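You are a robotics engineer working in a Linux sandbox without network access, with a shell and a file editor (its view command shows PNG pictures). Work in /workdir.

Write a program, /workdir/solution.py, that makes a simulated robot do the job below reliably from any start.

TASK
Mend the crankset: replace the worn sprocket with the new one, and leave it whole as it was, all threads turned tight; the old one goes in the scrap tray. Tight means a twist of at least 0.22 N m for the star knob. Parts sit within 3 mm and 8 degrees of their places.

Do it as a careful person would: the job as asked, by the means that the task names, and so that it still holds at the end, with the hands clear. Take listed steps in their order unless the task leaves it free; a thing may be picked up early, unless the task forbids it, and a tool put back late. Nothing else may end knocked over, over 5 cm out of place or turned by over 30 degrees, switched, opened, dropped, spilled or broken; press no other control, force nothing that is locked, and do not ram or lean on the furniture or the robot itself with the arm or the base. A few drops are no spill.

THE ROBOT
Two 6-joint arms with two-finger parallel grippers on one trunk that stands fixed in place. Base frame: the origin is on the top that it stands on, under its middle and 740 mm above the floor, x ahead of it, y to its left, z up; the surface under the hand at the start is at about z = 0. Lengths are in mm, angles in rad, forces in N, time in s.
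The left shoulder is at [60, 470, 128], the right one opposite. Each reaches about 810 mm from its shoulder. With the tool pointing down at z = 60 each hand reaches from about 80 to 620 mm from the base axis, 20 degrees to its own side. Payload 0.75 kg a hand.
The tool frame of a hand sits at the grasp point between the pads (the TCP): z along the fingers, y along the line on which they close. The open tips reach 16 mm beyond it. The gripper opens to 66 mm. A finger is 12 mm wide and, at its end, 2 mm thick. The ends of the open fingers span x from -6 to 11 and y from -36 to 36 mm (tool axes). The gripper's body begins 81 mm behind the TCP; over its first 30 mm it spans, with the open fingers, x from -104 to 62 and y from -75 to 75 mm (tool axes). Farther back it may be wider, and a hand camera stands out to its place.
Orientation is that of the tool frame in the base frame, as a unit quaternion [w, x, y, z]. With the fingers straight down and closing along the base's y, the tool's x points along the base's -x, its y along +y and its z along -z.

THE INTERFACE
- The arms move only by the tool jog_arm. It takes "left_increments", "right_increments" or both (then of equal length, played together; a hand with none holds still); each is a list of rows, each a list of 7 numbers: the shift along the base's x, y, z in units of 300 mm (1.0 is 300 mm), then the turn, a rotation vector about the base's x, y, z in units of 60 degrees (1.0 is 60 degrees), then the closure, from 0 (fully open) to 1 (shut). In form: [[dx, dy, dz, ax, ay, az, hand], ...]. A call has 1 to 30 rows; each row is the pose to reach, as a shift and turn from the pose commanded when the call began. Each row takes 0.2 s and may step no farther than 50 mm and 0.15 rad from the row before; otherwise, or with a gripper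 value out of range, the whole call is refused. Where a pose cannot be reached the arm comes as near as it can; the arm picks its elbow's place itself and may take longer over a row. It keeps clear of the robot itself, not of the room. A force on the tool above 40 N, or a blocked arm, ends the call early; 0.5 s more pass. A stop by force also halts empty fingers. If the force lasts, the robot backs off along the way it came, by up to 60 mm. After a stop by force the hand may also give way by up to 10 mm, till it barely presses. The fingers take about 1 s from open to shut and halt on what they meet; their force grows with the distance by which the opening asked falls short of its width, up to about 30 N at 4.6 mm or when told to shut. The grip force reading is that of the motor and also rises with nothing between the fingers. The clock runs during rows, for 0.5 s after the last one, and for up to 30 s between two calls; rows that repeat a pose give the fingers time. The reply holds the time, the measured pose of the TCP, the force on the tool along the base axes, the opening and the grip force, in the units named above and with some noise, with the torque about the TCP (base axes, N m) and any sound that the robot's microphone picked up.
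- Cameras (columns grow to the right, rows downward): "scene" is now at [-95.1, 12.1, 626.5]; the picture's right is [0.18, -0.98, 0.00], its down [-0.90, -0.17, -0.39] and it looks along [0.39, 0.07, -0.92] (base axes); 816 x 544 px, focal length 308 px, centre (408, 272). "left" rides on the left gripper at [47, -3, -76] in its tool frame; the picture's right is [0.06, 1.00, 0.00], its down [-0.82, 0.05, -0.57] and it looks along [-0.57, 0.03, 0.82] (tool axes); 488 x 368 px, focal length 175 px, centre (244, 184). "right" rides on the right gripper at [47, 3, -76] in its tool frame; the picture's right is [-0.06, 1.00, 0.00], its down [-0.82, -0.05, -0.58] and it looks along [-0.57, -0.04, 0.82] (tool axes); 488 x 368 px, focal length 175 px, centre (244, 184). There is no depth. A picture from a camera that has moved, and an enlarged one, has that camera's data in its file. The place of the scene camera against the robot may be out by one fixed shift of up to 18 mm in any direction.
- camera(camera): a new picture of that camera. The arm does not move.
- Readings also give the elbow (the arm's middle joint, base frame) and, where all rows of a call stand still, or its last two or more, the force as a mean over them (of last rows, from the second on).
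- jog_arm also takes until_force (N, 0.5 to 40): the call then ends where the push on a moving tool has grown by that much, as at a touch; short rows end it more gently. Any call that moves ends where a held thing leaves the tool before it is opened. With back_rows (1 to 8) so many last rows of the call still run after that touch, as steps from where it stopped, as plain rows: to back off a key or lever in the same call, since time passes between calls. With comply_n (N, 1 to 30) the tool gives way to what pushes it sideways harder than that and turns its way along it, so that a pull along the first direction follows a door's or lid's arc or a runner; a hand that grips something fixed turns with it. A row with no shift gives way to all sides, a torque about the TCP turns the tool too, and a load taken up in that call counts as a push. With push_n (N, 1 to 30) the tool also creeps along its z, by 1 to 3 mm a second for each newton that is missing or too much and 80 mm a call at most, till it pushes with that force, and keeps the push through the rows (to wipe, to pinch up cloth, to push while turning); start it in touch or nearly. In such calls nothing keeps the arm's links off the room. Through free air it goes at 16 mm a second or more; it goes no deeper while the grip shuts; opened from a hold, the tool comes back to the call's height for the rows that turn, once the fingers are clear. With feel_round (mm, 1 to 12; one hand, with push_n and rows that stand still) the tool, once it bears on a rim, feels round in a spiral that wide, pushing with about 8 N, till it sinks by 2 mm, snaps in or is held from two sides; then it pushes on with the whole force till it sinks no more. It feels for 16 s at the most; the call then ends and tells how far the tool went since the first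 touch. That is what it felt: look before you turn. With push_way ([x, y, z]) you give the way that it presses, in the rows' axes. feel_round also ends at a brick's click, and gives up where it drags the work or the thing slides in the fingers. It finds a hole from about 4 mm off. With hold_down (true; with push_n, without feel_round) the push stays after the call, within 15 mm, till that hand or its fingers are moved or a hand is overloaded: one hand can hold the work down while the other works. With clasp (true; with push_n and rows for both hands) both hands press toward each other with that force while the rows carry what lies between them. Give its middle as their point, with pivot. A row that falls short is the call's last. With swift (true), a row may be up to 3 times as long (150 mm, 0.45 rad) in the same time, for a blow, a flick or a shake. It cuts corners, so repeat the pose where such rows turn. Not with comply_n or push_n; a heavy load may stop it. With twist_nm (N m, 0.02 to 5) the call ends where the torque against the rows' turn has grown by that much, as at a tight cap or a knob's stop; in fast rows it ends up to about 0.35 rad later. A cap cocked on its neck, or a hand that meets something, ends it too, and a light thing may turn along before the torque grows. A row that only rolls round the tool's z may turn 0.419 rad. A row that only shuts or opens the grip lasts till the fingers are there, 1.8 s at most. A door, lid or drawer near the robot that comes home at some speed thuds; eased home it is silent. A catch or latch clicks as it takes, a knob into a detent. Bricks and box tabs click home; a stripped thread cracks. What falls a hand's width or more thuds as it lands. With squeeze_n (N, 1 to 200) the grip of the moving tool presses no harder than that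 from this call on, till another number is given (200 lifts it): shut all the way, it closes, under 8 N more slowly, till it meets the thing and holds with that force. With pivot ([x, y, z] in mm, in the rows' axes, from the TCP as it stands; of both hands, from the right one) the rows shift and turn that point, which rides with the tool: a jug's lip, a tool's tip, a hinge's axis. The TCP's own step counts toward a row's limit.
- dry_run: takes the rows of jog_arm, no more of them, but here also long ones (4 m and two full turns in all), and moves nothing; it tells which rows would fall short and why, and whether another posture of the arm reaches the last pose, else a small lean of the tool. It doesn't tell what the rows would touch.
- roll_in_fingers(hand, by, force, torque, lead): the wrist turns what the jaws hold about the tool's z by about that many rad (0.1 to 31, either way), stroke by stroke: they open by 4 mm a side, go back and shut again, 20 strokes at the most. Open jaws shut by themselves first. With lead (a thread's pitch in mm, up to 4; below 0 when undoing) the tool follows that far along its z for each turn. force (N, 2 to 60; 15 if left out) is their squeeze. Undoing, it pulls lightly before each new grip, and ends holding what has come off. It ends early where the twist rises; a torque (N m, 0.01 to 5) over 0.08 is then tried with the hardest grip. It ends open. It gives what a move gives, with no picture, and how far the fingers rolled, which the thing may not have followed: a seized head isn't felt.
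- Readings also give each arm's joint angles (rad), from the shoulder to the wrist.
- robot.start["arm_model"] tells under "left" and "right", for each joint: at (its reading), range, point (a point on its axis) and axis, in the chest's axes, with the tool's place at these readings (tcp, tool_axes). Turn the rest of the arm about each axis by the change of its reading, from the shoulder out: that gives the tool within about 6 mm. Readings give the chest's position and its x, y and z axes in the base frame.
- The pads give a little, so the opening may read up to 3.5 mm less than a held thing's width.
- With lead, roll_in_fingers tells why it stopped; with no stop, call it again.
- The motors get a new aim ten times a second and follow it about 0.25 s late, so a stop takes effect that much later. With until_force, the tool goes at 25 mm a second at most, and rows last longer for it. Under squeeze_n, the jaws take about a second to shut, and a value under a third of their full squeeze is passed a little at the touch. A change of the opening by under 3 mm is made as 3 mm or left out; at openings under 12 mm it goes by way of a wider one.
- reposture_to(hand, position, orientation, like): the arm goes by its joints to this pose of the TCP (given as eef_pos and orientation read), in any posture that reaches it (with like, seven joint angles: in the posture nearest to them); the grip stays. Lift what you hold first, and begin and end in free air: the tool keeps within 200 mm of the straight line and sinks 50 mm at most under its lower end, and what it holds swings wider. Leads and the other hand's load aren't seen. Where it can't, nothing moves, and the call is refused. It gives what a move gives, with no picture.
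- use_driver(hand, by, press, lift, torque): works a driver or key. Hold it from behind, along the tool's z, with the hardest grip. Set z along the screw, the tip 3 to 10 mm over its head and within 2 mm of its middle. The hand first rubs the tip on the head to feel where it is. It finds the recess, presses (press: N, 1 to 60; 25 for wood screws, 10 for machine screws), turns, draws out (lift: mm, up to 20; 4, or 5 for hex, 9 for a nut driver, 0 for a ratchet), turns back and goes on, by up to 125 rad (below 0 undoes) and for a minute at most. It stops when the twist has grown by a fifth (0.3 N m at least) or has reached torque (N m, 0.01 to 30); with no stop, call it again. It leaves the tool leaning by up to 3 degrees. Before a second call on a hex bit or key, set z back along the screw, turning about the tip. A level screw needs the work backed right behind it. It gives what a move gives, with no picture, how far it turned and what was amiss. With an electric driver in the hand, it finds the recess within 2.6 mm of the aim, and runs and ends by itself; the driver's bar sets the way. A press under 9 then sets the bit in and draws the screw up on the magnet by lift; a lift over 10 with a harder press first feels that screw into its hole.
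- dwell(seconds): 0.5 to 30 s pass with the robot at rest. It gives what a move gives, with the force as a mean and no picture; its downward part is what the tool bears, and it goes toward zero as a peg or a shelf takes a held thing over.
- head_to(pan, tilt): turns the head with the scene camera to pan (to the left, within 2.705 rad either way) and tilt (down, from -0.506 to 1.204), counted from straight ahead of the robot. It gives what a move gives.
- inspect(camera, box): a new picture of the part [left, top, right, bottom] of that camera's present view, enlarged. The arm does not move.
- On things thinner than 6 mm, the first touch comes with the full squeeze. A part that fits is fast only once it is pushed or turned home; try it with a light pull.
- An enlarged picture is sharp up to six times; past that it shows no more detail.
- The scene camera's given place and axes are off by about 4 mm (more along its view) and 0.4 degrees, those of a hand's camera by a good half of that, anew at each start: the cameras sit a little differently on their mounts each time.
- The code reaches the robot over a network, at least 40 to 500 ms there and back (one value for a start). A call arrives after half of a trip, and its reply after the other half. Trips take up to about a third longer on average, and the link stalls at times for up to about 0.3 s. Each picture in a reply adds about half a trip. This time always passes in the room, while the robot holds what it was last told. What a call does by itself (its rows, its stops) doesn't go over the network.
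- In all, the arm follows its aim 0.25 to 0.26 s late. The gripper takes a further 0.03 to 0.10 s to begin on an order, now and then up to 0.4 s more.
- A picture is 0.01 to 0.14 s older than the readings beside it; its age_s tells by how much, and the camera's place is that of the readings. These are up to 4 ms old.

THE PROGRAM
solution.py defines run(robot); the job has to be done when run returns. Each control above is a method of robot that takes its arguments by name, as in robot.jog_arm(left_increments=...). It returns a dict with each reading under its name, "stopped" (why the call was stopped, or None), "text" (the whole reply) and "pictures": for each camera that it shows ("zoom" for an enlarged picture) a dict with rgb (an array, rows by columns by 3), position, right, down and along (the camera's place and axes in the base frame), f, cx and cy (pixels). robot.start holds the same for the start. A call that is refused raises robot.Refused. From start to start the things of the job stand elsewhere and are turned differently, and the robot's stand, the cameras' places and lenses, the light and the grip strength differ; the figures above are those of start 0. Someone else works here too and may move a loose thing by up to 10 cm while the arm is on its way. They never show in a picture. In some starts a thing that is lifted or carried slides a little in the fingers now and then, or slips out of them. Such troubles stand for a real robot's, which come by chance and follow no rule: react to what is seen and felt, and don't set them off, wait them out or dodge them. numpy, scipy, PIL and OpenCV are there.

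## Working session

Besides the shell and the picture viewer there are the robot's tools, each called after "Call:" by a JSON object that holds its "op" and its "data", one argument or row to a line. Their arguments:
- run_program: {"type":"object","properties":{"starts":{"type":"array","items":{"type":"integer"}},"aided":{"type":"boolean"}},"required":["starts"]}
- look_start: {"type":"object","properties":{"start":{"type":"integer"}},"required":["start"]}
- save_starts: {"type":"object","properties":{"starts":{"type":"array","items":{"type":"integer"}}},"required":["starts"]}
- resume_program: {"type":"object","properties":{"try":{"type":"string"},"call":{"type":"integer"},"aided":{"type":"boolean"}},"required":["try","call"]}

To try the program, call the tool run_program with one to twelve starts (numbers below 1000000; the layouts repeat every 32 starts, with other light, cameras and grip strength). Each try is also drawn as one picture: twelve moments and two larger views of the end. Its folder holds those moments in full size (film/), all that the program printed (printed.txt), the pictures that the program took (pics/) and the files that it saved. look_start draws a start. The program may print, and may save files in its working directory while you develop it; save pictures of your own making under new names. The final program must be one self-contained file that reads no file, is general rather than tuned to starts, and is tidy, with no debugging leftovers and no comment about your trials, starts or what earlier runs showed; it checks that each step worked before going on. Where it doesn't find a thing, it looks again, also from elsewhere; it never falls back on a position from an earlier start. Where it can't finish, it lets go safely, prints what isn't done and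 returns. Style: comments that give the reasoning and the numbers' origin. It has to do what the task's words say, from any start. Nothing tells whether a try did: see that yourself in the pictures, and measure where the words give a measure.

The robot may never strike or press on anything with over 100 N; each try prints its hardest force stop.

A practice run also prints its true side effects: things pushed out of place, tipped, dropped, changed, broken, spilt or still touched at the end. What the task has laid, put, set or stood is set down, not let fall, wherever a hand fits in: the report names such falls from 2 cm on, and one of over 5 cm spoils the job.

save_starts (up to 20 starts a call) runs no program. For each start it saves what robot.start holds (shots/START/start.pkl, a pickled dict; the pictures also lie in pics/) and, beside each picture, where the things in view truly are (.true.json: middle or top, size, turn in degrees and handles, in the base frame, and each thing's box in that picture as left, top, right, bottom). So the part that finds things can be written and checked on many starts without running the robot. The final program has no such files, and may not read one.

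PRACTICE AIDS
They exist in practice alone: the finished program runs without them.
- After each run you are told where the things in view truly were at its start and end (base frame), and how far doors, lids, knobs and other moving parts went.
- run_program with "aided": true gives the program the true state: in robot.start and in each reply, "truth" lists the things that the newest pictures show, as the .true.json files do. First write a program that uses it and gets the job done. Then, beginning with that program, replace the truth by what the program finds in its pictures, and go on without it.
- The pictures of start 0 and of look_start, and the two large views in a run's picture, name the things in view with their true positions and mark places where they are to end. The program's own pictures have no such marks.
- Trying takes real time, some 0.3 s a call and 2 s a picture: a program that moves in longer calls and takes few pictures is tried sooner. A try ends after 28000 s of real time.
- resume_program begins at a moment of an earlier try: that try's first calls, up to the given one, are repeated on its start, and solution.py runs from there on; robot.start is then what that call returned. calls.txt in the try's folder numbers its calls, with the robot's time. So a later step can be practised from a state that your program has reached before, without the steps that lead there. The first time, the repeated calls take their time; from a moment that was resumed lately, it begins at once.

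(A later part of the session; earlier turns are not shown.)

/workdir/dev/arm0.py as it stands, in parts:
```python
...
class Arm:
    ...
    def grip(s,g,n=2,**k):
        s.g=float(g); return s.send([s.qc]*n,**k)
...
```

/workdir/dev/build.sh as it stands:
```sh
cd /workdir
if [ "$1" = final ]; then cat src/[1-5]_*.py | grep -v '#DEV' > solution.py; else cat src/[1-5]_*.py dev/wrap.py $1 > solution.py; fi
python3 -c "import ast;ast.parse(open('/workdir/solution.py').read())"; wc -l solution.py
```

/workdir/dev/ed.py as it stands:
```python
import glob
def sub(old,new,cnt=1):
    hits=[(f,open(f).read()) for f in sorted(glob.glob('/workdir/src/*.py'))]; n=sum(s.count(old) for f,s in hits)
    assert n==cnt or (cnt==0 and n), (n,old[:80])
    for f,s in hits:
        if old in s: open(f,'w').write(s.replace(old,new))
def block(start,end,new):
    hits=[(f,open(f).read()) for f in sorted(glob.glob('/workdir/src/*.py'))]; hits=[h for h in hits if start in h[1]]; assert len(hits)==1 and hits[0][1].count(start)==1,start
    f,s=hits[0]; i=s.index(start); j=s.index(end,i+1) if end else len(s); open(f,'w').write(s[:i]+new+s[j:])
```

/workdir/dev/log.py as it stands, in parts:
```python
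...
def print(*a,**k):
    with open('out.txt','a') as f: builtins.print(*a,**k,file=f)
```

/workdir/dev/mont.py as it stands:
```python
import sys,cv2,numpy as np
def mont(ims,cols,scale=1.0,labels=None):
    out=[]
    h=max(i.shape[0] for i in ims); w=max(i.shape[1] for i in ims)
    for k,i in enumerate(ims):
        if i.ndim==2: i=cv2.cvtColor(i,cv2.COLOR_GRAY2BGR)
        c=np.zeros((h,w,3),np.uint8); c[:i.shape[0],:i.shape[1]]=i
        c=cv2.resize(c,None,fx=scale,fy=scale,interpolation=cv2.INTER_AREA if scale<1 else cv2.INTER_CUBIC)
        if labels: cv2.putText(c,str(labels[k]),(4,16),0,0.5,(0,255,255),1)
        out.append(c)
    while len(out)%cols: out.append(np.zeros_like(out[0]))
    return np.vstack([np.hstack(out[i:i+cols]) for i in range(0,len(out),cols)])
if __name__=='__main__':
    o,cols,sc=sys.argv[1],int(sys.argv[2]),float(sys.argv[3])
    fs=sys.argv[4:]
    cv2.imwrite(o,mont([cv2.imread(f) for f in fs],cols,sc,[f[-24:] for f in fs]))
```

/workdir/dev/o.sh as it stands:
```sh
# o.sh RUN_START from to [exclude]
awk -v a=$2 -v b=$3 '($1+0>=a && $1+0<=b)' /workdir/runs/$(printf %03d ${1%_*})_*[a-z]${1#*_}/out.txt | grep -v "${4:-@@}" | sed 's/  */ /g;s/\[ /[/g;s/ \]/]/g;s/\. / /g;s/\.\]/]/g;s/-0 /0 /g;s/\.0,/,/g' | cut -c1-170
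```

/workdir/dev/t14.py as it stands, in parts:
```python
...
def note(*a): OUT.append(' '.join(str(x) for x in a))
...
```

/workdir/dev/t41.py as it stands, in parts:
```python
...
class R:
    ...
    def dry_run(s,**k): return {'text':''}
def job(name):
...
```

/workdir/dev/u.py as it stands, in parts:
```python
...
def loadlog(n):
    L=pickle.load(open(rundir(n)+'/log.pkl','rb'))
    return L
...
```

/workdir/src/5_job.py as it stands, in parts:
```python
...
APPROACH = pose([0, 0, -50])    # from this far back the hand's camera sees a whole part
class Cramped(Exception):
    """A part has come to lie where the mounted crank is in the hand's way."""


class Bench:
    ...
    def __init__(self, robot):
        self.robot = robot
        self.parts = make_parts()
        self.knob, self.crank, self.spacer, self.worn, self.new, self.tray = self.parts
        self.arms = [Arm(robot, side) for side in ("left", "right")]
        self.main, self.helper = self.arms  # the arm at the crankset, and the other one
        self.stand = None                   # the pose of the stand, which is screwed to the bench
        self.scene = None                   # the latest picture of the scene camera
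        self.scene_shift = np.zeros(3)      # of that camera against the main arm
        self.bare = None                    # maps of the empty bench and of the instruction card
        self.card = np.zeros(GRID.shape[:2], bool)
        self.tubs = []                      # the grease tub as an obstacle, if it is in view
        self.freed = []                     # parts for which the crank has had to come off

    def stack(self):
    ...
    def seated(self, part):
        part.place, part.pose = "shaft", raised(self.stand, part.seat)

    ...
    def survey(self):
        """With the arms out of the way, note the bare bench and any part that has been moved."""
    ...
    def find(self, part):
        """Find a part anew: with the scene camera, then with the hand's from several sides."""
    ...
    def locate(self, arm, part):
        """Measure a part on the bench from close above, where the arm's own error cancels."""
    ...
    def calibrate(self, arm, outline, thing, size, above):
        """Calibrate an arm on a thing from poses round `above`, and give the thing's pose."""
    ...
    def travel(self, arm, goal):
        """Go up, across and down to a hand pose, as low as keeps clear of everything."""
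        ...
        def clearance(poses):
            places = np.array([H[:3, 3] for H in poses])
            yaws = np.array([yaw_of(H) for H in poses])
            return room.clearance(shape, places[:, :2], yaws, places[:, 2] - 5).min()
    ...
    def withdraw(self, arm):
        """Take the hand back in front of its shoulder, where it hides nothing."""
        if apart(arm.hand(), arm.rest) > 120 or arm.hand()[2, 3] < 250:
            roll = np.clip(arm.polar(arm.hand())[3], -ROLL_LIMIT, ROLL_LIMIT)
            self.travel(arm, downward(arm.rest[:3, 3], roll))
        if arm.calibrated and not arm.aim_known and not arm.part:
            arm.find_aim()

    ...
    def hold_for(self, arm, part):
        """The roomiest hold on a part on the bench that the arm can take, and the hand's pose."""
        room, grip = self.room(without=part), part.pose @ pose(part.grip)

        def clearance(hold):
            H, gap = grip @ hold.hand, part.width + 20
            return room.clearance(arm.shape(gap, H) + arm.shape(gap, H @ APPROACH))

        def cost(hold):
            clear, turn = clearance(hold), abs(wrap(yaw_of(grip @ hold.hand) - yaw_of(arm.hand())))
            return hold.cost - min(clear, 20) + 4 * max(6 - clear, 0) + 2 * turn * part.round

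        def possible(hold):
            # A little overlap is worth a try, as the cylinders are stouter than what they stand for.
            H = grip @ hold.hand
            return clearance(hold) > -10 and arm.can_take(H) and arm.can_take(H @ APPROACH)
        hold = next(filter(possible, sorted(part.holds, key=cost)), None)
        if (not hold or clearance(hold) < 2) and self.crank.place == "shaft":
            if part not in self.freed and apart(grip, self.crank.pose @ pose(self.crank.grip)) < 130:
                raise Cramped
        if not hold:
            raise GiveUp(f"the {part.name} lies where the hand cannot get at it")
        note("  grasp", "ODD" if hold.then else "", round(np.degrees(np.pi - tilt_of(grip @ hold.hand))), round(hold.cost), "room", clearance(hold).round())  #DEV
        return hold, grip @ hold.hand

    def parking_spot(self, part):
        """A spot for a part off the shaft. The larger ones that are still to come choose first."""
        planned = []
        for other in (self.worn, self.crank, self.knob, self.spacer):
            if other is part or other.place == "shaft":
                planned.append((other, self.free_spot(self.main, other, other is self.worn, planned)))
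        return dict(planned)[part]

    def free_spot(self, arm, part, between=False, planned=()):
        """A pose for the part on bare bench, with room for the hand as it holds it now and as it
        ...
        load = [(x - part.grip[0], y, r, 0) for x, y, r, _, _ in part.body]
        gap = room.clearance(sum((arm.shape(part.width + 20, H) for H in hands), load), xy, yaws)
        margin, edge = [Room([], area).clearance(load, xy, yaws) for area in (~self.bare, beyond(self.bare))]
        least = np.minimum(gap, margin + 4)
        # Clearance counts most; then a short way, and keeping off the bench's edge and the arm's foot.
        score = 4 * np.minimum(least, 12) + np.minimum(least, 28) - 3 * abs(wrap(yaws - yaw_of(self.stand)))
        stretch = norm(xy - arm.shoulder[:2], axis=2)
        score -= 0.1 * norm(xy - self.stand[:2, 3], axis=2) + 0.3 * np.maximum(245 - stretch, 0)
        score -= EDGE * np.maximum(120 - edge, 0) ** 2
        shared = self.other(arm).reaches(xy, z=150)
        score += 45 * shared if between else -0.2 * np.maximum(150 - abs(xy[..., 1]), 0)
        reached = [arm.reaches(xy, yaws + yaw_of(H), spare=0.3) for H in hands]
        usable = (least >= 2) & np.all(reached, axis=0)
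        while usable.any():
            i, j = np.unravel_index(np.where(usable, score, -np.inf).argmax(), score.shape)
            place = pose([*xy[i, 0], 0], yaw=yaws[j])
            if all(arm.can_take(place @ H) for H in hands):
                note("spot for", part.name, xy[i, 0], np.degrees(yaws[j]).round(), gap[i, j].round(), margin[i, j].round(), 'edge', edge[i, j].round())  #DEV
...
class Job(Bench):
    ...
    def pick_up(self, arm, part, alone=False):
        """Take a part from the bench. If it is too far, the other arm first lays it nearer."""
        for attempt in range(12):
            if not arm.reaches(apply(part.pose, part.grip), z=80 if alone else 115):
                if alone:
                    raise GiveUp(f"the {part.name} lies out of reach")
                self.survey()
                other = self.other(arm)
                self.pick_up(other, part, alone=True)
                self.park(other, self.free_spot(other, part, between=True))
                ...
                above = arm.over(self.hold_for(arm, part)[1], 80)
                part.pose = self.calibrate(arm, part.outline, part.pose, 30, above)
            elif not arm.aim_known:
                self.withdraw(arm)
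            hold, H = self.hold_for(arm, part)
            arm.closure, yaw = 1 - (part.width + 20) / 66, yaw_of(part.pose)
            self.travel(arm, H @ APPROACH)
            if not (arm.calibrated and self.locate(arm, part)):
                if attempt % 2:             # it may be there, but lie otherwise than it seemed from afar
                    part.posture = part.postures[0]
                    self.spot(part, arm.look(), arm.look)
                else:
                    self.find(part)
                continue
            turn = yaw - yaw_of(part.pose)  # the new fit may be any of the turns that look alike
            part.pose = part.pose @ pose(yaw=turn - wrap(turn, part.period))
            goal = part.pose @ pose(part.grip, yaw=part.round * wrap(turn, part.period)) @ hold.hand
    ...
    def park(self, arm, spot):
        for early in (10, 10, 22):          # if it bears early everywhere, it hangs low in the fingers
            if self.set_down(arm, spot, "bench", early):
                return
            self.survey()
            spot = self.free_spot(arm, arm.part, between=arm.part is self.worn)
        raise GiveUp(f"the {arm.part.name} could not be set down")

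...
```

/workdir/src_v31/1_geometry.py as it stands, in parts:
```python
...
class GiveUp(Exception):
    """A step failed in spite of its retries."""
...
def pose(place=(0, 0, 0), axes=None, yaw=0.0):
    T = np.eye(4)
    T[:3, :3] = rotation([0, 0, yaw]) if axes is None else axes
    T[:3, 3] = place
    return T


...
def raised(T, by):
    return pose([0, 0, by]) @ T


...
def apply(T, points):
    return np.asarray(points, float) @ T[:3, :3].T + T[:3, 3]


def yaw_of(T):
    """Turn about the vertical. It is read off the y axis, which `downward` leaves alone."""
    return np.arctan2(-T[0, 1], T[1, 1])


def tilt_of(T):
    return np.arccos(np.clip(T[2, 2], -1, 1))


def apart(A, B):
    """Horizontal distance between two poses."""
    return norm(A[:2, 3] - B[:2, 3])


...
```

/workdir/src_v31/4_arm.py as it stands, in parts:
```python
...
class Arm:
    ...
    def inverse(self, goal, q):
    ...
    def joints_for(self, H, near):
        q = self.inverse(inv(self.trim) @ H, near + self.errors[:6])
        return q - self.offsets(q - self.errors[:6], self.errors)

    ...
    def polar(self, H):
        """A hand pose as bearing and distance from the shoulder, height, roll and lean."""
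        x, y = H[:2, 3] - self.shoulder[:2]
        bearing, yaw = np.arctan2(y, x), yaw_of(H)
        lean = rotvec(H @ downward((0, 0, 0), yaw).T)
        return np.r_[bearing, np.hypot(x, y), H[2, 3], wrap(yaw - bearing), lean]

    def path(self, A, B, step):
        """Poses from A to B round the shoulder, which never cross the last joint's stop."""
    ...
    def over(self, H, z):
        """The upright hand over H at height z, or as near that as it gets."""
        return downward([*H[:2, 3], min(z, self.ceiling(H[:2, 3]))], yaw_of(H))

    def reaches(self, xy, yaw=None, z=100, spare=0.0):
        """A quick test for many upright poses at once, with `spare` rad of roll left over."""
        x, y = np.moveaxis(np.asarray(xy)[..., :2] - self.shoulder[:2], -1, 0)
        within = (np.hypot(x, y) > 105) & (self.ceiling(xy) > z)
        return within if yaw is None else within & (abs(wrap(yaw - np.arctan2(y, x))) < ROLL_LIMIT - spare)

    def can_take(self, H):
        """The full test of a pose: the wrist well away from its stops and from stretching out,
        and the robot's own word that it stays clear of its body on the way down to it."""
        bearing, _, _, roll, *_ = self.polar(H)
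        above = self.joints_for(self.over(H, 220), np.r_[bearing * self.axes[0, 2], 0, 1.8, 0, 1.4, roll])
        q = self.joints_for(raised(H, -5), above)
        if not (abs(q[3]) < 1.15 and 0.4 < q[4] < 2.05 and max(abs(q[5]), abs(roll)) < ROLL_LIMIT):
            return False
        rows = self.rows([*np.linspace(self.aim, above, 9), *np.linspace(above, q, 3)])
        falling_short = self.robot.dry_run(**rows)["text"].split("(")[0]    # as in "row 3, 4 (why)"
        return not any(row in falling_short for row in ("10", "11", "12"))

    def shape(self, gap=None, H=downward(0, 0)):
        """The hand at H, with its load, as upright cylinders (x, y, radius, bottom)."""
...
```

View /workdir/dev/m.png

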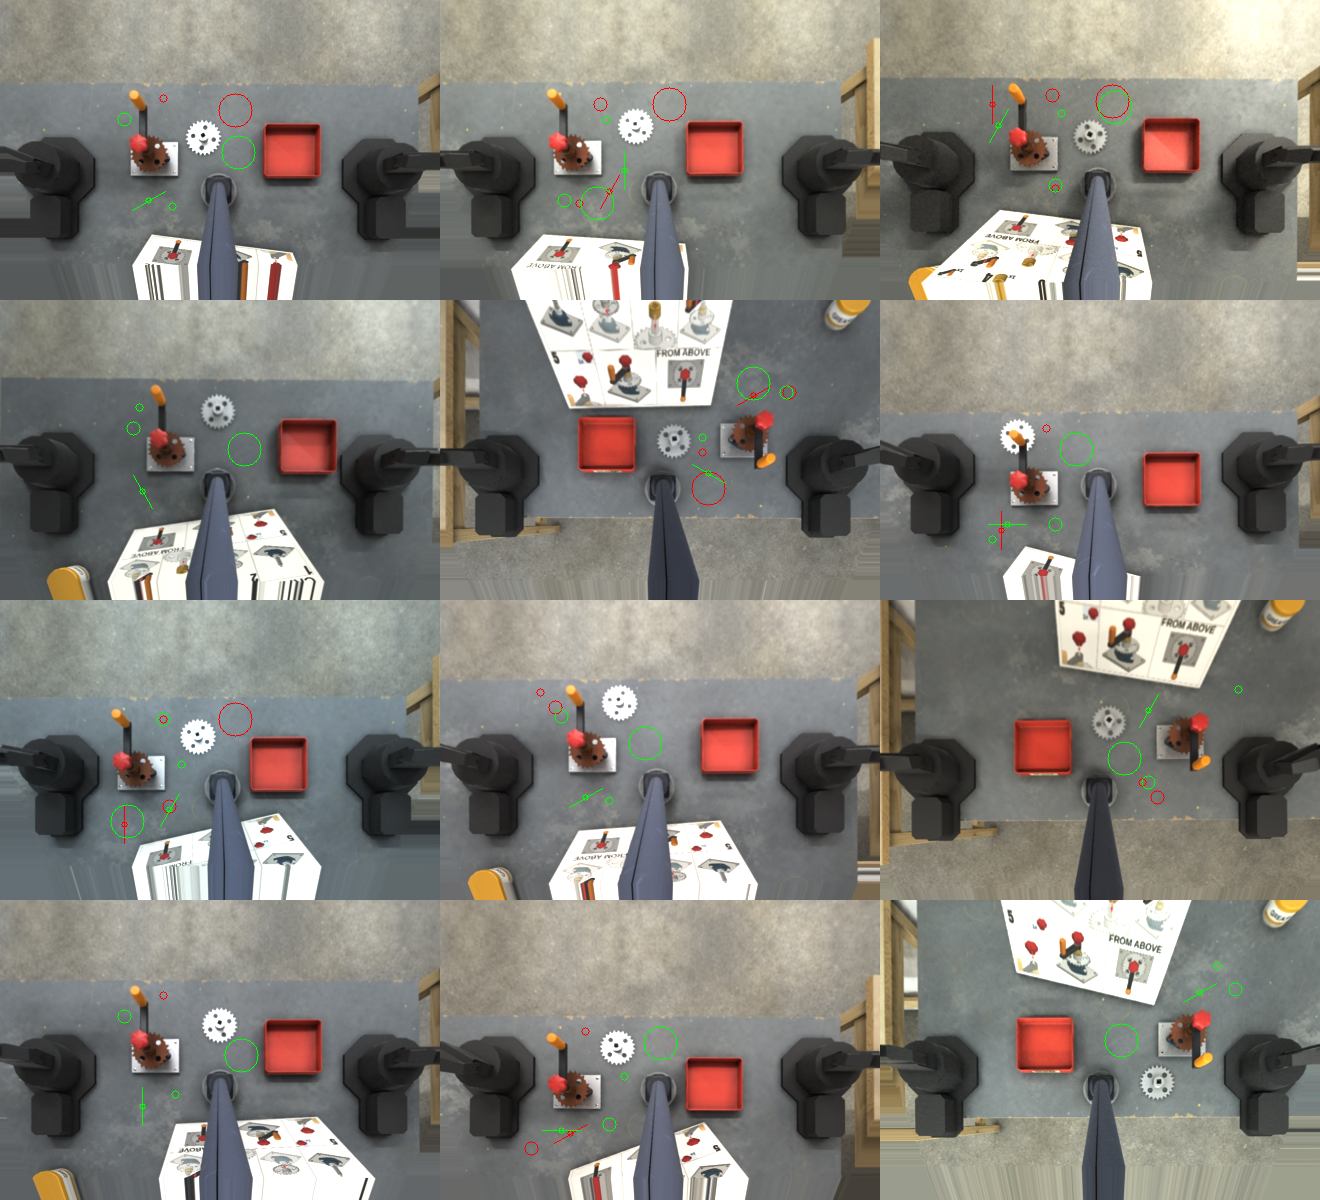

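```bash
cd /workdir && cat > /tmp/e.py <<'EOF'
import sys; sys.path.insert(0,'/workdir/dev')
from ed import *
sub("""        score -= EDGE * np.maximum(120 - edge, 0) ** 2
""", """        if part not in (self.worn, self.new):       # these two are flat, the others may roll
            score -= 0.003 * np.maximum(120 - edge, 0) ** 2
""")
EOF
python3 /tmp/e.py && bash dev/build.sh && awk 'length>110 && !/#DEV/ {print FILENAME": "FNR": "length}' src/*.py
```

```text
1995 solution.py
src/5_job.py: 283: 111
```

Call:
{"op": "run_program", "data": {
  "starts": [112,113,114,115,116,117,118,119,120,121,122,123]
}}

```text
start 112: the program ran to its end; ended at 1012 s after 635 calls; force stops 1, the hardest at 40 N; side effects: none; picture: runs/033_start112/film.png
truly, at the start (base frame, mm): new sprocket middle [207.0, 100.0, 11.0], turned -23.0 degrees; shaft spacer middle [100.0, 190.0, 80.0], turned 90.0 degrees; crank arm middle [148.0, 190.0, 122.0], turned 0.0 degrees; star knob middle [100.0, 190.0, 119.0], turned 90.0 degrees; worn sprocket middle [100.0, 190.0, 61.0], turned 90.0 degrees; scrap tray top [120.0, -210.0, 4.0], turned 90.0 degrees; scrap tray middle [120.0, -210.0, 16.0], turned 90.0 degrees
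truly, at the end (base frame, mm): new sprocket middle [100.0, 190.0, 61.0], turned 0.0 degrees; shaft spacer middle [100.0, 190.0, 80.0], turned 90.0 degrees; crank arm middle [148.0, 190.0, 122.0], turned -1.0 degrees; star knob middle [100.0, 190.0, 119.0], turned 165.0 degrees; worn sprocket middle [118.0, -209.0, 15.0], turned 90.0 degrees; scrap tray top [120.0, -210.0, 4.0], turned 90.0 degrees; scrap tray middle [120.0, -210.0, 16.0], turned 90.0 degrees
The new sprocket is on, the star knob is tight and the worn one is in the tray.
calls 636 time 1011.6 cpu 47

start 113: the program ran to its end; ended at 873 s after 591 calls; force stops 0; side effects: none; picture: runs/033_start113/film.png
truly, at the start (base frame, mm): new sprocket middle [139.0, -41.0, 11.0], turned -119.0 degrees; shaft spacer middle [150.0, -240.0, 80.0], turned -90.0 degrees; crank arm middle [102.0, -240.0, 122.0], turned -180.0 degrees; star knob middle [150.0, -240.0, 119.0], turned -90.0 degrees; worn sprocket middle [150.0, -240.0, 61.0], turned -90.0 degrees; scrap tray top [130.0, 160.0, 4.0], turned -90.0 degrees; leaflet middle [428.0, -170.0, 133.0], turned -91.0 degrees
truly, at the end (base frame, mm): new sprocket middle [150.0, -240.0, 61.0], turned -180.0 degrees; shaft spacer middle [150.0, -240.0, 80.0], turned -91.0 degrees; crank arm middle [102.0, -238.0, 122.0], turned 178.0 degrees; star knob middle [150.0, -240.0, 119.0], turned 16.0 degrees; worn sprocket middle [132.0, 160.0, 15.0], turned -90.0 degrees; scrap tray top [130.0, 160.0, 4.0], turned -90.0 degrees; sealed grease tub middle [520.0, -520.0, 30.0], turned -103.0 degrees; leaflet middle [428.0, -170.0, 133.0], turned -91.0 degrees
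The new sprocket is on, the star knob is tight and the worn one is in the tray.
calls 592 time 873.4 cpu 33

start 114: the program ran to its end; ended at 999 s after 629 calls; force stops 0; side effects: none; picture: runs/033_start114/film.png
truly, at the start (base frame, mm): new sprocket middle [162.0, 35.0, 11.0], turned 159.0 degrees; shaft spacer middle [50.0, 240.0, 80.0], turned 90.0 degrees; crank arm middle [98.0, 240.0, 122.0], turned 0.0 degrees; star knob middle [50.0, 240.0, 119.0], turned 90.0 degrees; worn sprocket middle [50.0, 240.0, 61.0], turned 90.0 degrees; scrap tray top [70.0, -160.0, 4.0], turned 90.0 degrees
truly, at the end (base frame, mm): new sprocket middle [50.0, 240.0, 61.0], turned -180.0 degrees; shaft spacer middle [50.0, 240.0, 80.0], turned 90.0 degrees; crank arm middle [98.0, 239.0, 122.0], turned -2.0 degrees; star knob middle [50.0, 240.0, 119.0], turned 166.0 degrees; worn sprocket middle [68.0, -159.0, 15.0], turned 0.0 degrees; scrap tray top [70.0, -159.0, 4.0], turned 90.0 degrees
The new sprocket is on, the star knob is tight and the worn one is in the tray.
calls 630 time 998.6 cpu 32

start 115: the program ran to its end; ended at 971 s after 617 calls; force stops 0; side effects: none; picture: runs/033_start115/film.png
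truly, at the start (base frame, mm): new sprocket middle [189.0, 8.0, 11.0], turned -146.0 degrees; shaft spacer middle [50.0, 240.0, 80.0], turned 90.0 degrees; crank arm middle [98.0, 240.0, 122.0], turned 0.0 degrees; star knob middle [50.0, 240.0, 119.0], turned 90.0 degrees; worn sprocket middle [50.0, 240.0, 61.0], turned 90.0 degrees; scrap tray top [70.0, -160.0, 4.0], turned 90.0 degrees
truly, at the end (base frame, mm): new sprocket middle [50.0, 240.0, 61.0], turned -180.0 degrees; shaft spacer middle [50.0, 240.0, 80.0], turned 90.0 degrees; crank arm middle [98.0, 238.0, 122.0], turned -2.0 degrees; star knob middle [50.0, 240.0, 119.0], turned 124.0 degrees; worn sprocket middle [69.0, -160.0, 15.0], turned 86.0 degrees; scrap tray top [70.0, -159.0, 4.0], turned 90.0 degrees
The new sprocket is on, the star knob is tight and the worn one is in the tray.
calls 618 time 971.4 cpu 33

start 116: the program ran to its end; ended at 842 s after 564 calls; force stops 0; side effects: none; picture: runs/033_start116/film.png
truly, at the start (base frame, mm): new sprocket middle [270.0, 16.0, 11.0], turned -78.0 degrees; shaft spacer middle [150.0, 140.0, 80.0], turned 90.0 degrees; crank arm middle [198.0, 140.0, 122.0], turned 0.0 degrees; star knob middle [150.0, 140.0, 119.0], turned 90.0 degrees; worn sprocket middle [150.0, 140.0, 61.0], turned 90.0 degrees; scrap tray top [247.0, -156.0, 4.0], turned -178.0 degrees
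truly, at the end (base frame, mm): new sprocket middle [150.0, 140.0, 61.0], turned -90.0 degrees; shaft spacer middle [150.0, 140.0, 80.0], turned 89.0 degrees; crank arm middle [198.0, 139.0, 122.0], turned -2.0 degrees; star knob middle [150.0, 140.0, 119.0], turned -166.0 degrees; worn sprocket middle [246.0, -156.0, 15.0], turned 93.0 degrees; scrap tray top [247.0, -156.0, 4.0], turned -178.0 degrees; scrap tray middle [247.0, -156.0, 16.0], turned -178.0 degrees
The new sprocket is on, the star knob is tight and the worn one is in the tray.
calls 565 time 841.9 cpu 30

start 117: the program ran to its end; ended at 534 s after 320 calls; force stops 0; side effects: none; picture: runs/033_start117/film.png
truly, at the start (base frame, mm): new sprocket middle [15.0, -177.0, 11.0], turned -138.0 degrees; shaft spacer middle [150.0, -140.0, 80.0], turned -90.0 degrees; crank arm middle [102.0, -140.0, 122.0], turned -180.0 degrees; star knob middle [150.0, -140.0, 119.0], turned -90.0 degrees; worn sprocket middle [150.0, -140.0, 61.0], turned -90.0 degrees; scrap tray top [130.0, 260.0, 4.0], turned -90.0 degrees; sealed grease tub middle [520.0, -420.0, 30.0], turned -103.0 degrees; scrap tray middle [130.0, 260.0, 16.0], turned -90.0 degrees
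truly, at the end (base frame, mm): new sprocket middle [150.0, -140.0, 61.0], turned -90.0 degrees; shaft spacer middle [80.0, -280.0, 13.0], turned 1.0 degrees; crank arm middle [206.0, -285.0, 32.0], turned -180.0 degrees; star knob middle [286.0, -365.0, 14.0], turned -74.0 degrees; worn sprocket middle [153.0, 26.0, 11.0], turned -125.0 degrees; scrap tray top [130.0, 260.0, 4.0], turned -90.0 degrees; sealed grease tub middle [520.0, -420.0, 30.0], turned -103.0 degrees; scrap tray middle [130.0, 260.0, 16.0], turned -90.0 degrees
Stopped: the spacer lies where the hand cannot get at it. Not done: fit the spacer; fit the crank; fit the star knob; scrap the worn sprocket.
calls 321 time 531.7 cpu 24

start 118: the program ran to its end; ended at 880 s after 572 calls; force stops 0; side effects: none; picture: runs/033_start118/film.png
truly, at the start (base frame, mm): new sprocket middle [175.0, 262.0, 11.0], turned 28.0 degrees; shaft spacer middle [50.0, 140.0, 80.0], turned 90.0 degrees; crank arm middle [98.0, 140.0, 122.0], turned 0.0 degrees; star knob middle [50.0, 140.0, 119.0], turned 90.0 degrees; worn sprocket middle [50.0, 140.0, 61.0], turned 90.0 degrees; scrap tray top [70.0, -260.0, 4.0], turned 90.0 degrees; scrap tray middle [70.0, -260.0, 16.0], turned 90.0 degrees
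truly, at the end (base frame, mm): new sprocket middle [50.0, 140.0, 61.0], turned 0.0 degrees; shaft spacer middle [50.0, 140.0, 80.0], turned 90.0 degrees; crank arm middle [98.0, 140.0, 122.0], turned -1.0 degrees; star knob middle [50.0, 140.0, 119.0], turned 151.0 degrees; worn sprocket middle [68.0, -259.0, 15.0], turned 90.0 degrees; scrap tray top [70.0, -259.0, 4.0], turned 90.0 degrees; scrap tray middle [70.0, -259.0, 16.0], turned 90.0 degrees
The new sprocket is on, the star knob is tight and the worn one is in the tray.
calls 573 time 880.4 cpu 33

start 119: the program ran to its end; ended at 1244 s after 707 calls; force stops 0; side effects: none; picture: runs/033_start119/film.png
truly, at the start (base frame, mm): new sprocket middle [199.0, 68.0, 11.0], turned 108.0 degrees; shaft spacer middle [50.0, 240.0, 80.0], turned 90.0 degrees; crank arm middle [98.0, 240.0, 122.0], turned 0.0 degrees; star knob middle [50.0, 240.0, 119.0], turned 90.0 degrees; worn sprocket middle [50.0, 240.0, 61.0], turned 90.0 degrees; scrap tray top [70.0, -160.0, 4.0], turned 90.0 degrees
truly, at the end (base frame, mm): new sprocket middle [50.0, 240.0, 61.0], turned -90.0 degrees; shaft spacer middle [50.0, 240.0, 80.0], turned 90.0 degrees; crank arm middle [98.0, 239.0, 122.0], turned -2.0 degrees; star knob middle [50.0, 240.0, 119.0], turned -42.0 degrees; worn sprocket middle [69.0, -166.0, 15.0], turned 43.0 degrees; scrap tray top [70.0, -160.0, 4.0], turned 90.0 degrees
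The new sprocket is on, the star knob is tight and the worn one is in the tray.
calls 708 time 1244.0 cpu 126

start 120: the program ran to its end; ended at 1066 s after 590 calls; force stops 0; side effects: none; picture: runs/033_start120/film.png
truly, at the start (base frame, mm): new sprocket middle [121.0, 117.0, 11.0], turned -93.0 degrees; shaft spacer middle [0.0, 240.0, 80.0], turned 90.0 degrees; crank arm middle [48.0, 240.0, 122.0], turned 0.0 degrees; star knob middle [0.0, 240.0, 119.0], turned 90.0 degrees; worn sprocket middle [0.0, 240.0, 61.0], turned 90.0 degrees; scrap tray top [20.0, -160.0, 4.0], turned 90.0 degrees
truly, at the end (base frame, mm): new sprocket middle [0.0, 240.0, 61.0], turned -90.0 degrees; shaft spacer middle [0.0, 240.0, 80.0], turned 90.0 degrees; crank arm middle [48.0, 239.0, 122.0], turned -1.0 degrees; star knob middle [0.0, 240.0, 119.0], turned -163.0 degrees; worn sprocket middle [19.0, -158.0, 15.0], turned 91.0 degrees; scrap tray top [20.0, -160.0, 4.0], turned 90.0 degrees
The new sprocket is on, the star knob is tight and the worn one is in the tray.
calls 591 time 1066.0 cpu 32

start 121: the program ran to its end; ended at 423 s after 314 calls; force stops 0; side effects: none; picture: runs/033_start121/film.png
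truly, at the start (base frame, mm): new sprocket middle [138.0, 18.0, 11.0], turned 79.0 degrees; shaft spacer middle [0.0, 190.0, 80.0], turned 90.0 degrees; crank arm middle [48.0, 190.0, 122.0], turned 0.0 degrees; star knob middle [0.0, 190.0, 119.0], turned 90.0 degrees; worn sprocket middle [0.0, 190.0, 61.0], turned 90.0 degrees; scrap tray top [20.0, -210.0, 4.0], turned 90.0 degrees
truly, at the end (base frame, mm): new sprocket middle [138.0, 18.0, 11.0], turned 79.0 degrees; shaft spacer middle [-134.0, 320.0, 9.0], turned 90.0 degrees; crank arm middle [-189.0, 374.0, 32.0], turned -90.0 degrees; star knob middle [-56.0, 321.0, 14.0], turned 96.0 degrees; worn sprocket middle [-152.0, 221.0, 11.0], turned 90.0 degrees; scrap tray top [20.0, -210.0, 4.0], turned 90.0 degrees
Stopped: the new sprocket lies where the hand cannot get at it. Not done: fit the new sprocket; fit the spacer; fit the crank; fit the star knob; scrap the worn sprocket.
calls 315 time 423.2 cpu 13

start 122: the program ran to its end; ended at 855 s after 549 calls; force stops 0; side effects: none; picture: runs/033_start122/film.png
truly, at the start (base frame, mm): new sprocket middle [141.0, 72.0, 11.0], turned 4.0 degrees; shaft spacer middle [50.0, 240.0, 80.0], turned 90.0 degrees; crank arm middle [98.0, 240.0, 122.0], turned 0.0 degrees; star knob middle [50.0, 240.0, 119.0], turned 90.0 degrees; worn sprocket middle [50.0, 240.0, 61.0], turned 90.0 degrees; scrap tray top [70.0, -160.0, 4.0], turned 90.0 degrees
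truly, at the end (base frame, mm): new sprocket middle [50.0, 240.0, 61.0], turned 0.0 degrees; shaft spacer middle [50.0, 240.0, 80.0], turned 90.0 degrees; crank arm middle [98.0, 240.0, 122.0], turned -1.0 degrees; star knob middle [50.0, 240.0, 119.0], turned 119.0 degrees; worn sprocket middle [69.0, -159.0, 15.0], turned 90.0 degrees; scrap tray top [70.0, -159.0, 4.0], turned 90.0 degrees
The new sprocket is on, the star knob is tight and the worn one is in the tray.
calls 550 time 854.8 cpu 29

start 123: the program ran to its end; ended at 1043 s after 595 calls; force stops 0; side effects: none; picture: runs/033_start123/film.png
truly, at the start (base frame, mm): new sprocket middle [146.0, 124.0, 11.0], turned -66.0 degrees; shaft spacer middle [0.0, 140.0, 80.0], turned 90.0 degrees; crank arm middle [48.0, 140.0, 122.0], turned 0.0 degrees; star knob middle [0.0, 140.0, 119.0], turned 90.0 degrees; worn sprocket middle [0.0, 140.0, 61.0], turned 90.0 degrees; scrap tray top [20.0, -260.0, 4.0], turned 90.0 degrees
truly, at the end (base frame, mm): new sprocket middle [0.0, 140.0, 61.0], turned -90.0 degrees; shaft spacer middle [0.0, 140.0, 80.0], turned 90.0 degrees; crank arm middle [48.0, 138.0, 122.0], turned -2.0 degrees; star knob middle [0.0, 140.0, 119.0], turned -88.0 degrees; worn sprocket middle [16.0, -259.0, 15.0], turned 90.0 degrees; scrap tray top [20.0, -258.0, 4.0], turned 90.0 degrees
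The new sprocket is on, the star knob is tight and the worn one is in the tray.
calls 596 time 1043.2 cpu 30
```

```bash
cd /workdir && python3 dev/s.py 33 | cut -c1-220; bash dev/o.sh 33_121 0 10000 "reach\|lower\|travel\|undo\|pull\|sighting\|calib" | cut -c1-130 | tail -52
```

```text
## 033_start112
3 crankset [-4.5 194 9.2] 0.2 0.87
5 spot new sprocket 0 [136.2 22.1 -1.3] -11.0 0.95
11 aim [6.8 -7.4 0] [[-4.1 -10.7 8 3 -16.1 -3.8]
 [2.8 14.1 8.4 4 6.3 2.3]]
13 seat [-0.4 -1.8 -4.9] 0.8333333333333334
20 == remove star knob
25 spot for worn sprocket [-141 240] 0.0 29.0 48.0 edge 104.0
27 spot for crank [-186 375] 270.0 31.0 26.0 edge 97.0
30 spot for star knob [-51 321] 330.0 28.0 52.0 edge 224.0
32 spot for spacer [120 114] 330.0 20.0 35.0 edge 104.0
138 shut star knob 39.9 [0 1 -6]
141 grip star knob [0.4 0.2 4 0.4 -0.2 -23.9] [-0.7 0.3 17.2] 0.97 39.9 
151 locate star knob [-53 322.3 -0.4] [-1.9 -1.9 -0.4 0.1 -0.2 0.3] 0.97 
151 == remove crank
156 spot for worn sprocket [-141 240] 0.0 29.0 39.0 edge 104.0
158 spot for crank [-186 375] 270.0 31.0 26.0 edge 97.0
160 spot for spacer [165 132] 0.0 30.0 53.0 edge 62.0
162 stand [0.1 -0.6 0.5 0 -0.1 0.1] 0.95
172 shut crank 17.2 [0 0 -0]
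175 grip crank [-0.4 0.8 4.9 6 0.3 0.5] [51.1 0.1 17.1] 0.95 17.2 
184 locate crank [-186.1 425.7 -2.1] [-0.2 0.6 -2.1 0.5 -0.2 -0.2] 0.79 
184 == remove spacer
189 spot for worn sprocket [-150 222] 0.0 27.0 48.0 edge 95.0
191 spot for spacer [-132 321] 0.0 17.0 31.0 edge 152.0
194 stand [0.2 0.4 -0.4 0 0.1 -0] 0.93
203 shut spacer 24.6 [1 4 1]
206 grip spacer [0.4 0.3 2 0 -0.3 0.2] [-1.3 0.3 20.6] 0.9 24.6 
220 locate spacer [-130.9 322.6 -0.3] [-0.1 0.1 -0.3 0.2 -0.2 -0] 0.89 
220 == remove worn sprocket
225 spot for worn sprocket [-150 222] 0.0 27.0 34.0 edge 95.0
228 stand [0 0.1 0.2 0 0 -0] 0.91
236 shut worn sprocket 31.3 [1 3 -0]
239 grip worn sprocket [0.8 0.2 1.2 0 -0.2 0.1] [-0.5 0.3 22.4] 0.91 31.3 
248 locate worn sprocket [-150.2 222.6 0.8] [-0.4 0.4 0.8 0.1 -1.6 0] 0.87 
248 == fit new sprocket
312 Traceback (most recent call last):
 File "solution.py", line 1945, in run
 job.work()
 ~~~~~~~~^^
 File "solution.py", line 1922, in work
 if step(part):
 ~~~~^^^^^^
 File "solution.py", line 1829, in fit
 self.pick_up(self.main, part)
 ~~~~~~~~~~~~^^^^^^^^^^^^^^^^^
 File "solution.py", line 1548, in pick_up
 hold, H = self.hold_for(arm, part)
 ~~~~~~~~~~~~~^^^^^^^^^^^
 File "solution.py", line 1444, in hold_for
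 raise GiveUp(f"the {part.name} lies where the hand cannot get at it")
<run_path>.GiveUp: the new sprocket lies where the hand cannot get at it
Traceback (most recent call last):
  File "/workdir/dev/s.py", line 36, in <module>
    elif k=='spot': show=min(float(w[-1])+4,float(w[-2]))<7
                                            ~~~~~^^^^^^^
ValueError: could not convert string to float: 'edge'
```

```bash
cd /workdir && bash dev/o.sh 33_117 290 10000 "reach\|lower" | cut -c1-150 | head -30; echo; grep -B6 -A3 STOPPED runs/033_start112/out.txt | sed 's/  */ /g' | cut -c1-170 | head -40
```

```text
290 seated 0.42233006549304264
293 travel [145 -140 167] 179.0 z 167.0 2 12 12
295 shaft new sprocket [-0.2 -0.1 0.9 0 1.1 0.3] 0.75 
295 == fit spacer
297 grasp 0 0 room 26.0
297 travel [75 -263 70] -180.0 z 169.0 2 12 12
299 locate spacer [75.1 -263.8 1.7] [-0.1 -0.3 0.5 0.3 0.2 0.1] 0.79 
306 shut spacer 24.6 [1 -3 -0]
307 travel [145 -140 156] 179.0 z 156.0 2 12 12
308 STOPPED stopped in row 5 (right hand): the held thing left the tool; the commanded pose is now the measured one [] [75.1 -262 141.1] [-183.7 450 -
308 LOST spacer [75.1 -262 141.1]
310 travel [295 -470 315] 94.0 z 315.0 2 12 12
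315 aim [12.4 1.6 0] [[-6.1 -15 7.5 -1.9 -9.8 6.2]
317 spot spacer 0 [76.3 -281 -0.3] 6.0 0.4
318 spot spacer 0 [170.2 -309.5 -1.4] 29.0 0.22
319 spot spacer 0 [170 -309.3 -1] -20.0 0.26
320 spot spacer 0 [487.9 -409.1 2.2] 20.0 0.38
320 spot spacer 90 [76.3 -283.9 -4] -89.0 0.9
320 == fit spacer
320 Traceback (most recent call last):

412 reach 2 [-0.8 -0.2 1.8 -0.1 -0.1 0.1] [-0. -0. -5.]
413 stand [-0.1 0.1 0.1 -0. -0. 0. ] 0.97
414 grip star knob [ 0. -0.1 -0. -0.3 0. 0. ] [ 1.2 -0.4 20.8] 0.92 40.2 
421 reach 5 [ 0. 0.3 -0.6 0.2 0.1 0. ] [-1. 6. -3.]
422 lower 2.5 [ 0.7 -0.6 9.7 -0.1 -0.3 -0. ] [ 1. -2. 10.]
423 lower 2.5 [ 0.8 -1.2 9.6 -0.3 0.1 -0. ] [-0. -1. 18.]
424 STOPPED stopped in row 9 (left hand): the force on the tool passed its limit at 40 N (the readings are from after the stop); the commanded pose is now the measured on
424 wiggle 0.8 [-1. -0.9 -1.7 -0.2 0.1 -0.3] [ 0. -2. 5.]
425 started [ -1.7 -1. 112.1] [-4. 2. 3.] 0.1
426 pull 0.4 [ -3. -0. -30.]
```

```bash
cd /workdir && sed -i "s/show=min(float(w\[-1\])+4,float(w\[-2\]))<7/show=min(float(w[-3])+4,float(w[-4]))<7/" dev/s.py && python3 dev/s.py 33 | cut -c1-150 | head -70; cd dev; python3 - <<'EOF'
from u import *
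L=loadlog('33_121')
import collections
print(collections.Counter(e[2]['text'][:260] for e in L[249:313] if e[0]=='dry_run').most_common(5))
EOF
```

```text
## 033_start112
   375 locate knob [239 280.3 -0.3] [11.3 -14.8 0 -0 0 -8.3] 0.04
   378 spot knob 0 [156.4 334.4 -0.7] 14.0 1.0
   406 AGAIN knob
   424 STOPPED stopped in row 9 (left hand): the force on the tool passed its limit at 40 N (the readings are from after the stop); the co
## 033_start113
## 033_start114
## 033_start115
   217 LOST worn [45.6 238.3 94.5]
   227 == remove worn
   411 grip knob [0 0 -6.6 -0.2 0.3 -1] [-0.1 -0.2 27.8] 0.94 39.4
   598 ASIDE [6 6] 1.0
## 033_start116
## 033_start117
   188 spot crank 0 [248.1 -284.9 0.9] 180.0 0.82
   308 LOST spacer [75.1 -262 141.1]
   320 spot spacer 90 [76.3 -283.9 -4] -89.0 0.9
   320 == fit spacer
   320 Traceback (most recent call last):
   hold, H = self.hold_for(arm, part)
## 033_start118
## 033_start119
   173 LOST crank [114.6 240.4 143]
   183 shaft crank [-0.4 0.6 -8.3 0.6 0.5 0.7] 0.38
   186 spot crank 62 [173.3 243.1 1.8] 11.0 0.71
   189 == remove crank
   191 grasp ODD 28 0 room 22.0
   198 ASIDE [36 -18] -16.0
   216 locate crank [31.8 110.3 -2] [14.9 3.5 -2 -0.2 0.4 -2.1] 0.86
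   220 locate crank [30.8 92.2 -0.5] [-1.1 -18.3 1.7 -0.1 1.5 10.6] 0.88
   312 LOST new [213 69.5 45]
   322 spot new 0 [216.6 69.1 -5.3] 18.0 0.81
   325 == fit new
   441 LOST crank [82 103 38.6]
   451 spot crank 0 [32.2 96.2 -2.5] 8.0 0.78
   454 == fit crank
   687 locate scrap tray [70.9 -163.4 -1.2] [-16.1 0.1 -1.2 -0.4 -0.5 0.9] 0.93
## 033_start120
## 033_start121
   312 Traceback (most recent call last):
   hold, H = self.hold_for(arm, part)
## 033_start122
## 033_start123
[("left hand would fall short: row 4, 5, 6, 7, 8, 9, 10, 11, 12 (row 4: the arm would meet the robot's body; short by 25.0 mm and 0.244 rad; another posture of the arm reaches the last pose)", 6), ("left hand would fall short: row 5, 6, 7, 8, 9, 10, 11, 12 (row 5: the arm would meet the robot's body; short by 29.0 mm and 0.017 rad; another posture of the arm reaches the last pose)", 3), ("left hand would fall short: row 5, 6, 7, 8, 9, 10, 11, 12 (row 5: the arm would meet the robot's body; short by 28.0 mm and 0.0 rad; another posture of the arm reaches the last pose)", 3), ("left hand would fall short: row 5, 6, 7, 8, 9, 10, 11, 12 (row 5: the arm would meet the robot's body; short by 25.0 mm and 0.035 rad; another posture of the arm reaches the last pose)", 3), ("left hand would fall short: row 5, 6, 7, 8, 9, 10, 11, 12 (row 5: the arm would meet the robot's body; short by 26.0 mm and 0.017 rad; another posture of the arm reaches the last pose)", 3)]
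```

View /workdir/runs/033_start121/film.png

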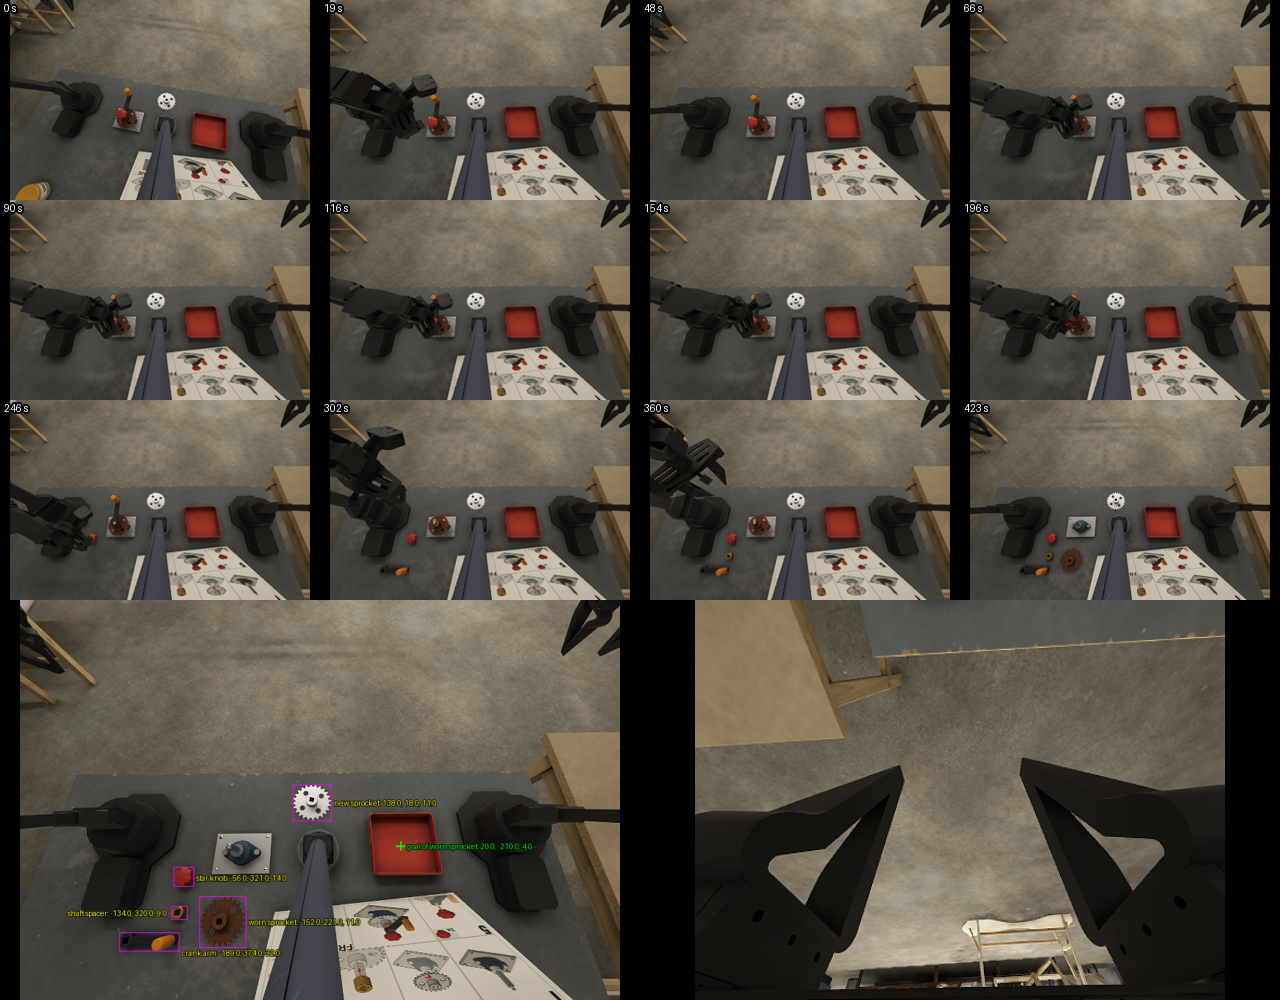

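```bash
cd /workdir/dev && cat > t42.py <<'EOF'
from t41 import *
J,v=job('33_117'); arm=J.main
for p,T in ((J.crank,pose([250,-285,0],yaw=np.pi)),(J.knob,pose([283,-366,0])),(J.worn,pose([150,26,0]))): p.place,p.pose='bench',T
J.seated(J.new); sp=J.spacer; sp.place='bench'; sp.posture=sp.postures[1]; sp.pose=pose([76.3,-283.9,0],yaw=np.radians(-89))
room=J.room(without=sp); grip=sp.pose@pose(sp.grip)
print(J.robot.start['arm_model']['right']['range'])
for h in sp.holds:
    H=grip@h.hand
    for X in (H,H@APPROACH):
        b,_,_,roll,*_=arm.polar(X); above=arm.joints_for(arm.over(X,220),np.r_[b*arm.axes[0,2],0,1.8,0,1.4,roll]); q=arm.joints_for(raised(X,-5),above)
        print(h.cost,room.clearance(arm.shape(46,X)).round(),round(roll,2),q)
EOF
python3 t42.py
```

```text
[[-3.05433, 3.05433], [-1.81514, 1.22173], [0.0, 0.0], [0.03491, 3.10669], [-3.05433, 3.05433], [-1.8326, 2.19911], [-3.05433, 3.05433]]
0 -40.0 -3.03 [ 1.24 -0.59  3.11  1.76  0.23 -1.1 ]
0 -40.0 -3.01 [ 0.83 -1.21  3.07  0.63  0.84 -2.06]
14 -16.0 -3.04 [ 1.48 -0.26  2.64  0.    0.75 -3.04]
14 17.0 -3.04 [ 1.48 -0.41  2.55  0.    1.   -3.04]
3 -40.0 0.11 [ 0.97 -0.34  3.22  2.35  0.67  2.9 ]
3 -40.0 0.14 [-0.49 -1.11  3.17  0.73  1.59  2.26]
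14 -15.0 0.1 [ 1.48 -0.26  2.64 -0.    0.76  0.1 ]
14 18.0 0.1 [ 1.48 -0.41  2.55 -0.    1.    0.1 ]
```

```bash
cd /workdir && cat > /tmp/e.py <<'EOF'
import sys; sys.path.insert(0,'/workdir/dev')
from ed import *
sub("""        rows = self.rows([*np.linspace(self.aim, above, 9), *np.linspace(above, q, 3)])
        falling_short = self.robot.dry_run(**rows)["text"].split("(")[0]    # as in "row 3, 4 (why)"
        return not any(row in falling_short for row in ("10", "11", "12"))
""", """        # The arm swings round drawn in, so that the answer does not depend on where it is now.
        drawn_in = self.inverse(self.rest, self.q_model)[1:5]
        stops = [self.aim, *(np.r_[end[0], drawn_in, end[5]] for end in (self.aim, above)), above]
        way = [row for a, b in zip(stops, stops[1:]) for row in np.linspace(a, b, 7)[1:]]
        rows = self.rows([*way, *np.linspace(above, q, 3)])
        falling_short = self.robot.dry_run(**rows)["text"].split("(")[0]    # as in "row 3, 4 (why)"
        return not any(str(len(way) + k) in falling_short for k in (1, 2, 3))
""")
sub('''    """A part has come to lie where the mounted crank is in the hand's way."""''',
    '''    """A part has come to lie where another is in the hand's way. Its arguments are these two."""''')
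sub("""        self.freed = []                     # parts for which the crank has had to come off
""", """        self.freed = []                     # pairs of a part and one that has had to make way for it
""")
sub('''        """The roomiest hold on a part on the bench that the arm can take, and the hand's pose."""''',
    '''        """The roomiest hold on a part on the bench that the arm can take, or None."""''')
block("""        hold = next(filter(possible, sorted(part.holds, key=cost)), None)
""", """    def parking_spot""", """
        def nearness(other):                # the hand widens by about as much as one goes up it
            return max(top + r - apart(grip, other.pose @ pose([x, y, 0])) for x, y, r, _, top in other.body)
        hold = next(filter(possible, sorted(part.holds, key=cost)), None)
        if not hold or clearance(hold) < 2:
            loose = [other for other in self.parts if other not in (part, self.tray) and other.pose is not None
                     and (other.place == "bench" or other is self.crank)]
            other = max(loose, key=nearness, default=None)
            if other and nearness(other) > -50 and (part, other) not in self.freed:
                raise Cramped(part, other)
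        note("  grasp", *(("ODD" if hold.then else "", round(np.degrees(np.pi - tilt_of(grip @ hold.hand))), round(hold.cost), "room", clearance(hold).round()) if hold else ("ODD NONE 0 0",)))  #DEV
        return hold

""")
block("""        \"\"\"Take a part from the bench. If it is too far""", """                if attempt % 2:""", """        \"\"\"Take a part from the bench. If the arm cannot, the other one first lays it nearer.\"\"\"
        for attempt in range(12):
            in_reach = arm.reaches(apply(part.pose, part.grip), z=80 if alone else 115)
            hold = in_reach and self.hold_for(arm, part)
            if not hold:
                if alone:
                    raise GiveUp(f"the {part.name} lies where neither hand can get at it")
                self.survey()
                other = self.other(arm)
                self.pick_up(other, part, alone=True)
                self.park(other, self.free_spot(other, part, between=True))
                self.survey()
                continue
            H = part.pose @ pose(part.grip) @ hold.hand
            if not arm.calibrated:
                part.pose = self.calibrate(arm, part.outline, part.pose, 30, arm.over(H, 80))
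                if not arm.calibrated:
                    self.find(part)
                continue
            if not arm.aim_known:
                self.withdraw(arm)
            arm.closure, yaw = 1 - (part.width + 20) / 66, yaw_of(part.pose)
            self.travel(arm, H @ APPROACH)
            if not self.locate(arm, part):
""")
EOF
python3 /tmp/e.py; grep -h -B1 "started" runs/03[3]_*/out.txt runs/028_*/out.txt | grep wiggle | sed 's/.*\[\(.*\)\]$/\1/' | awk '{print $3}' | sort -n | tr '\n' ' '; bash dev/o.sh 33_112 396 408
```

```text
0. 4. 5. 10. 10. 10. 11. 12. 12. 13. 14. 14. 14. 14. 14. 15. 15. 16. 17. 17. 18. 19. 396 grip star knob [0.1 0 0 0 -0.2 -0] [-0.4 -0.3 20] 1.0 40.6 
402 reach 5 [0.1 -0.5 0.4 0.2 0.1 0.1] [1 -7 -1]
403 lower 2.5 [0.7 -2.1 12.8 -0.3 -0.2 0] [1 -5 2]
404 wiggle 0.8 [-0.2 -0.4 2 -0.2 0.1 0.2] [3 -6 0]
405 started [-0.4 -1.5 115.6] [-1 -7 2] 0.0
406 pull 5.6 [0 1 -6]
406 AGAIN knob
407 travel [108 194 157] 61.0 z 157.0 2 12 12
```

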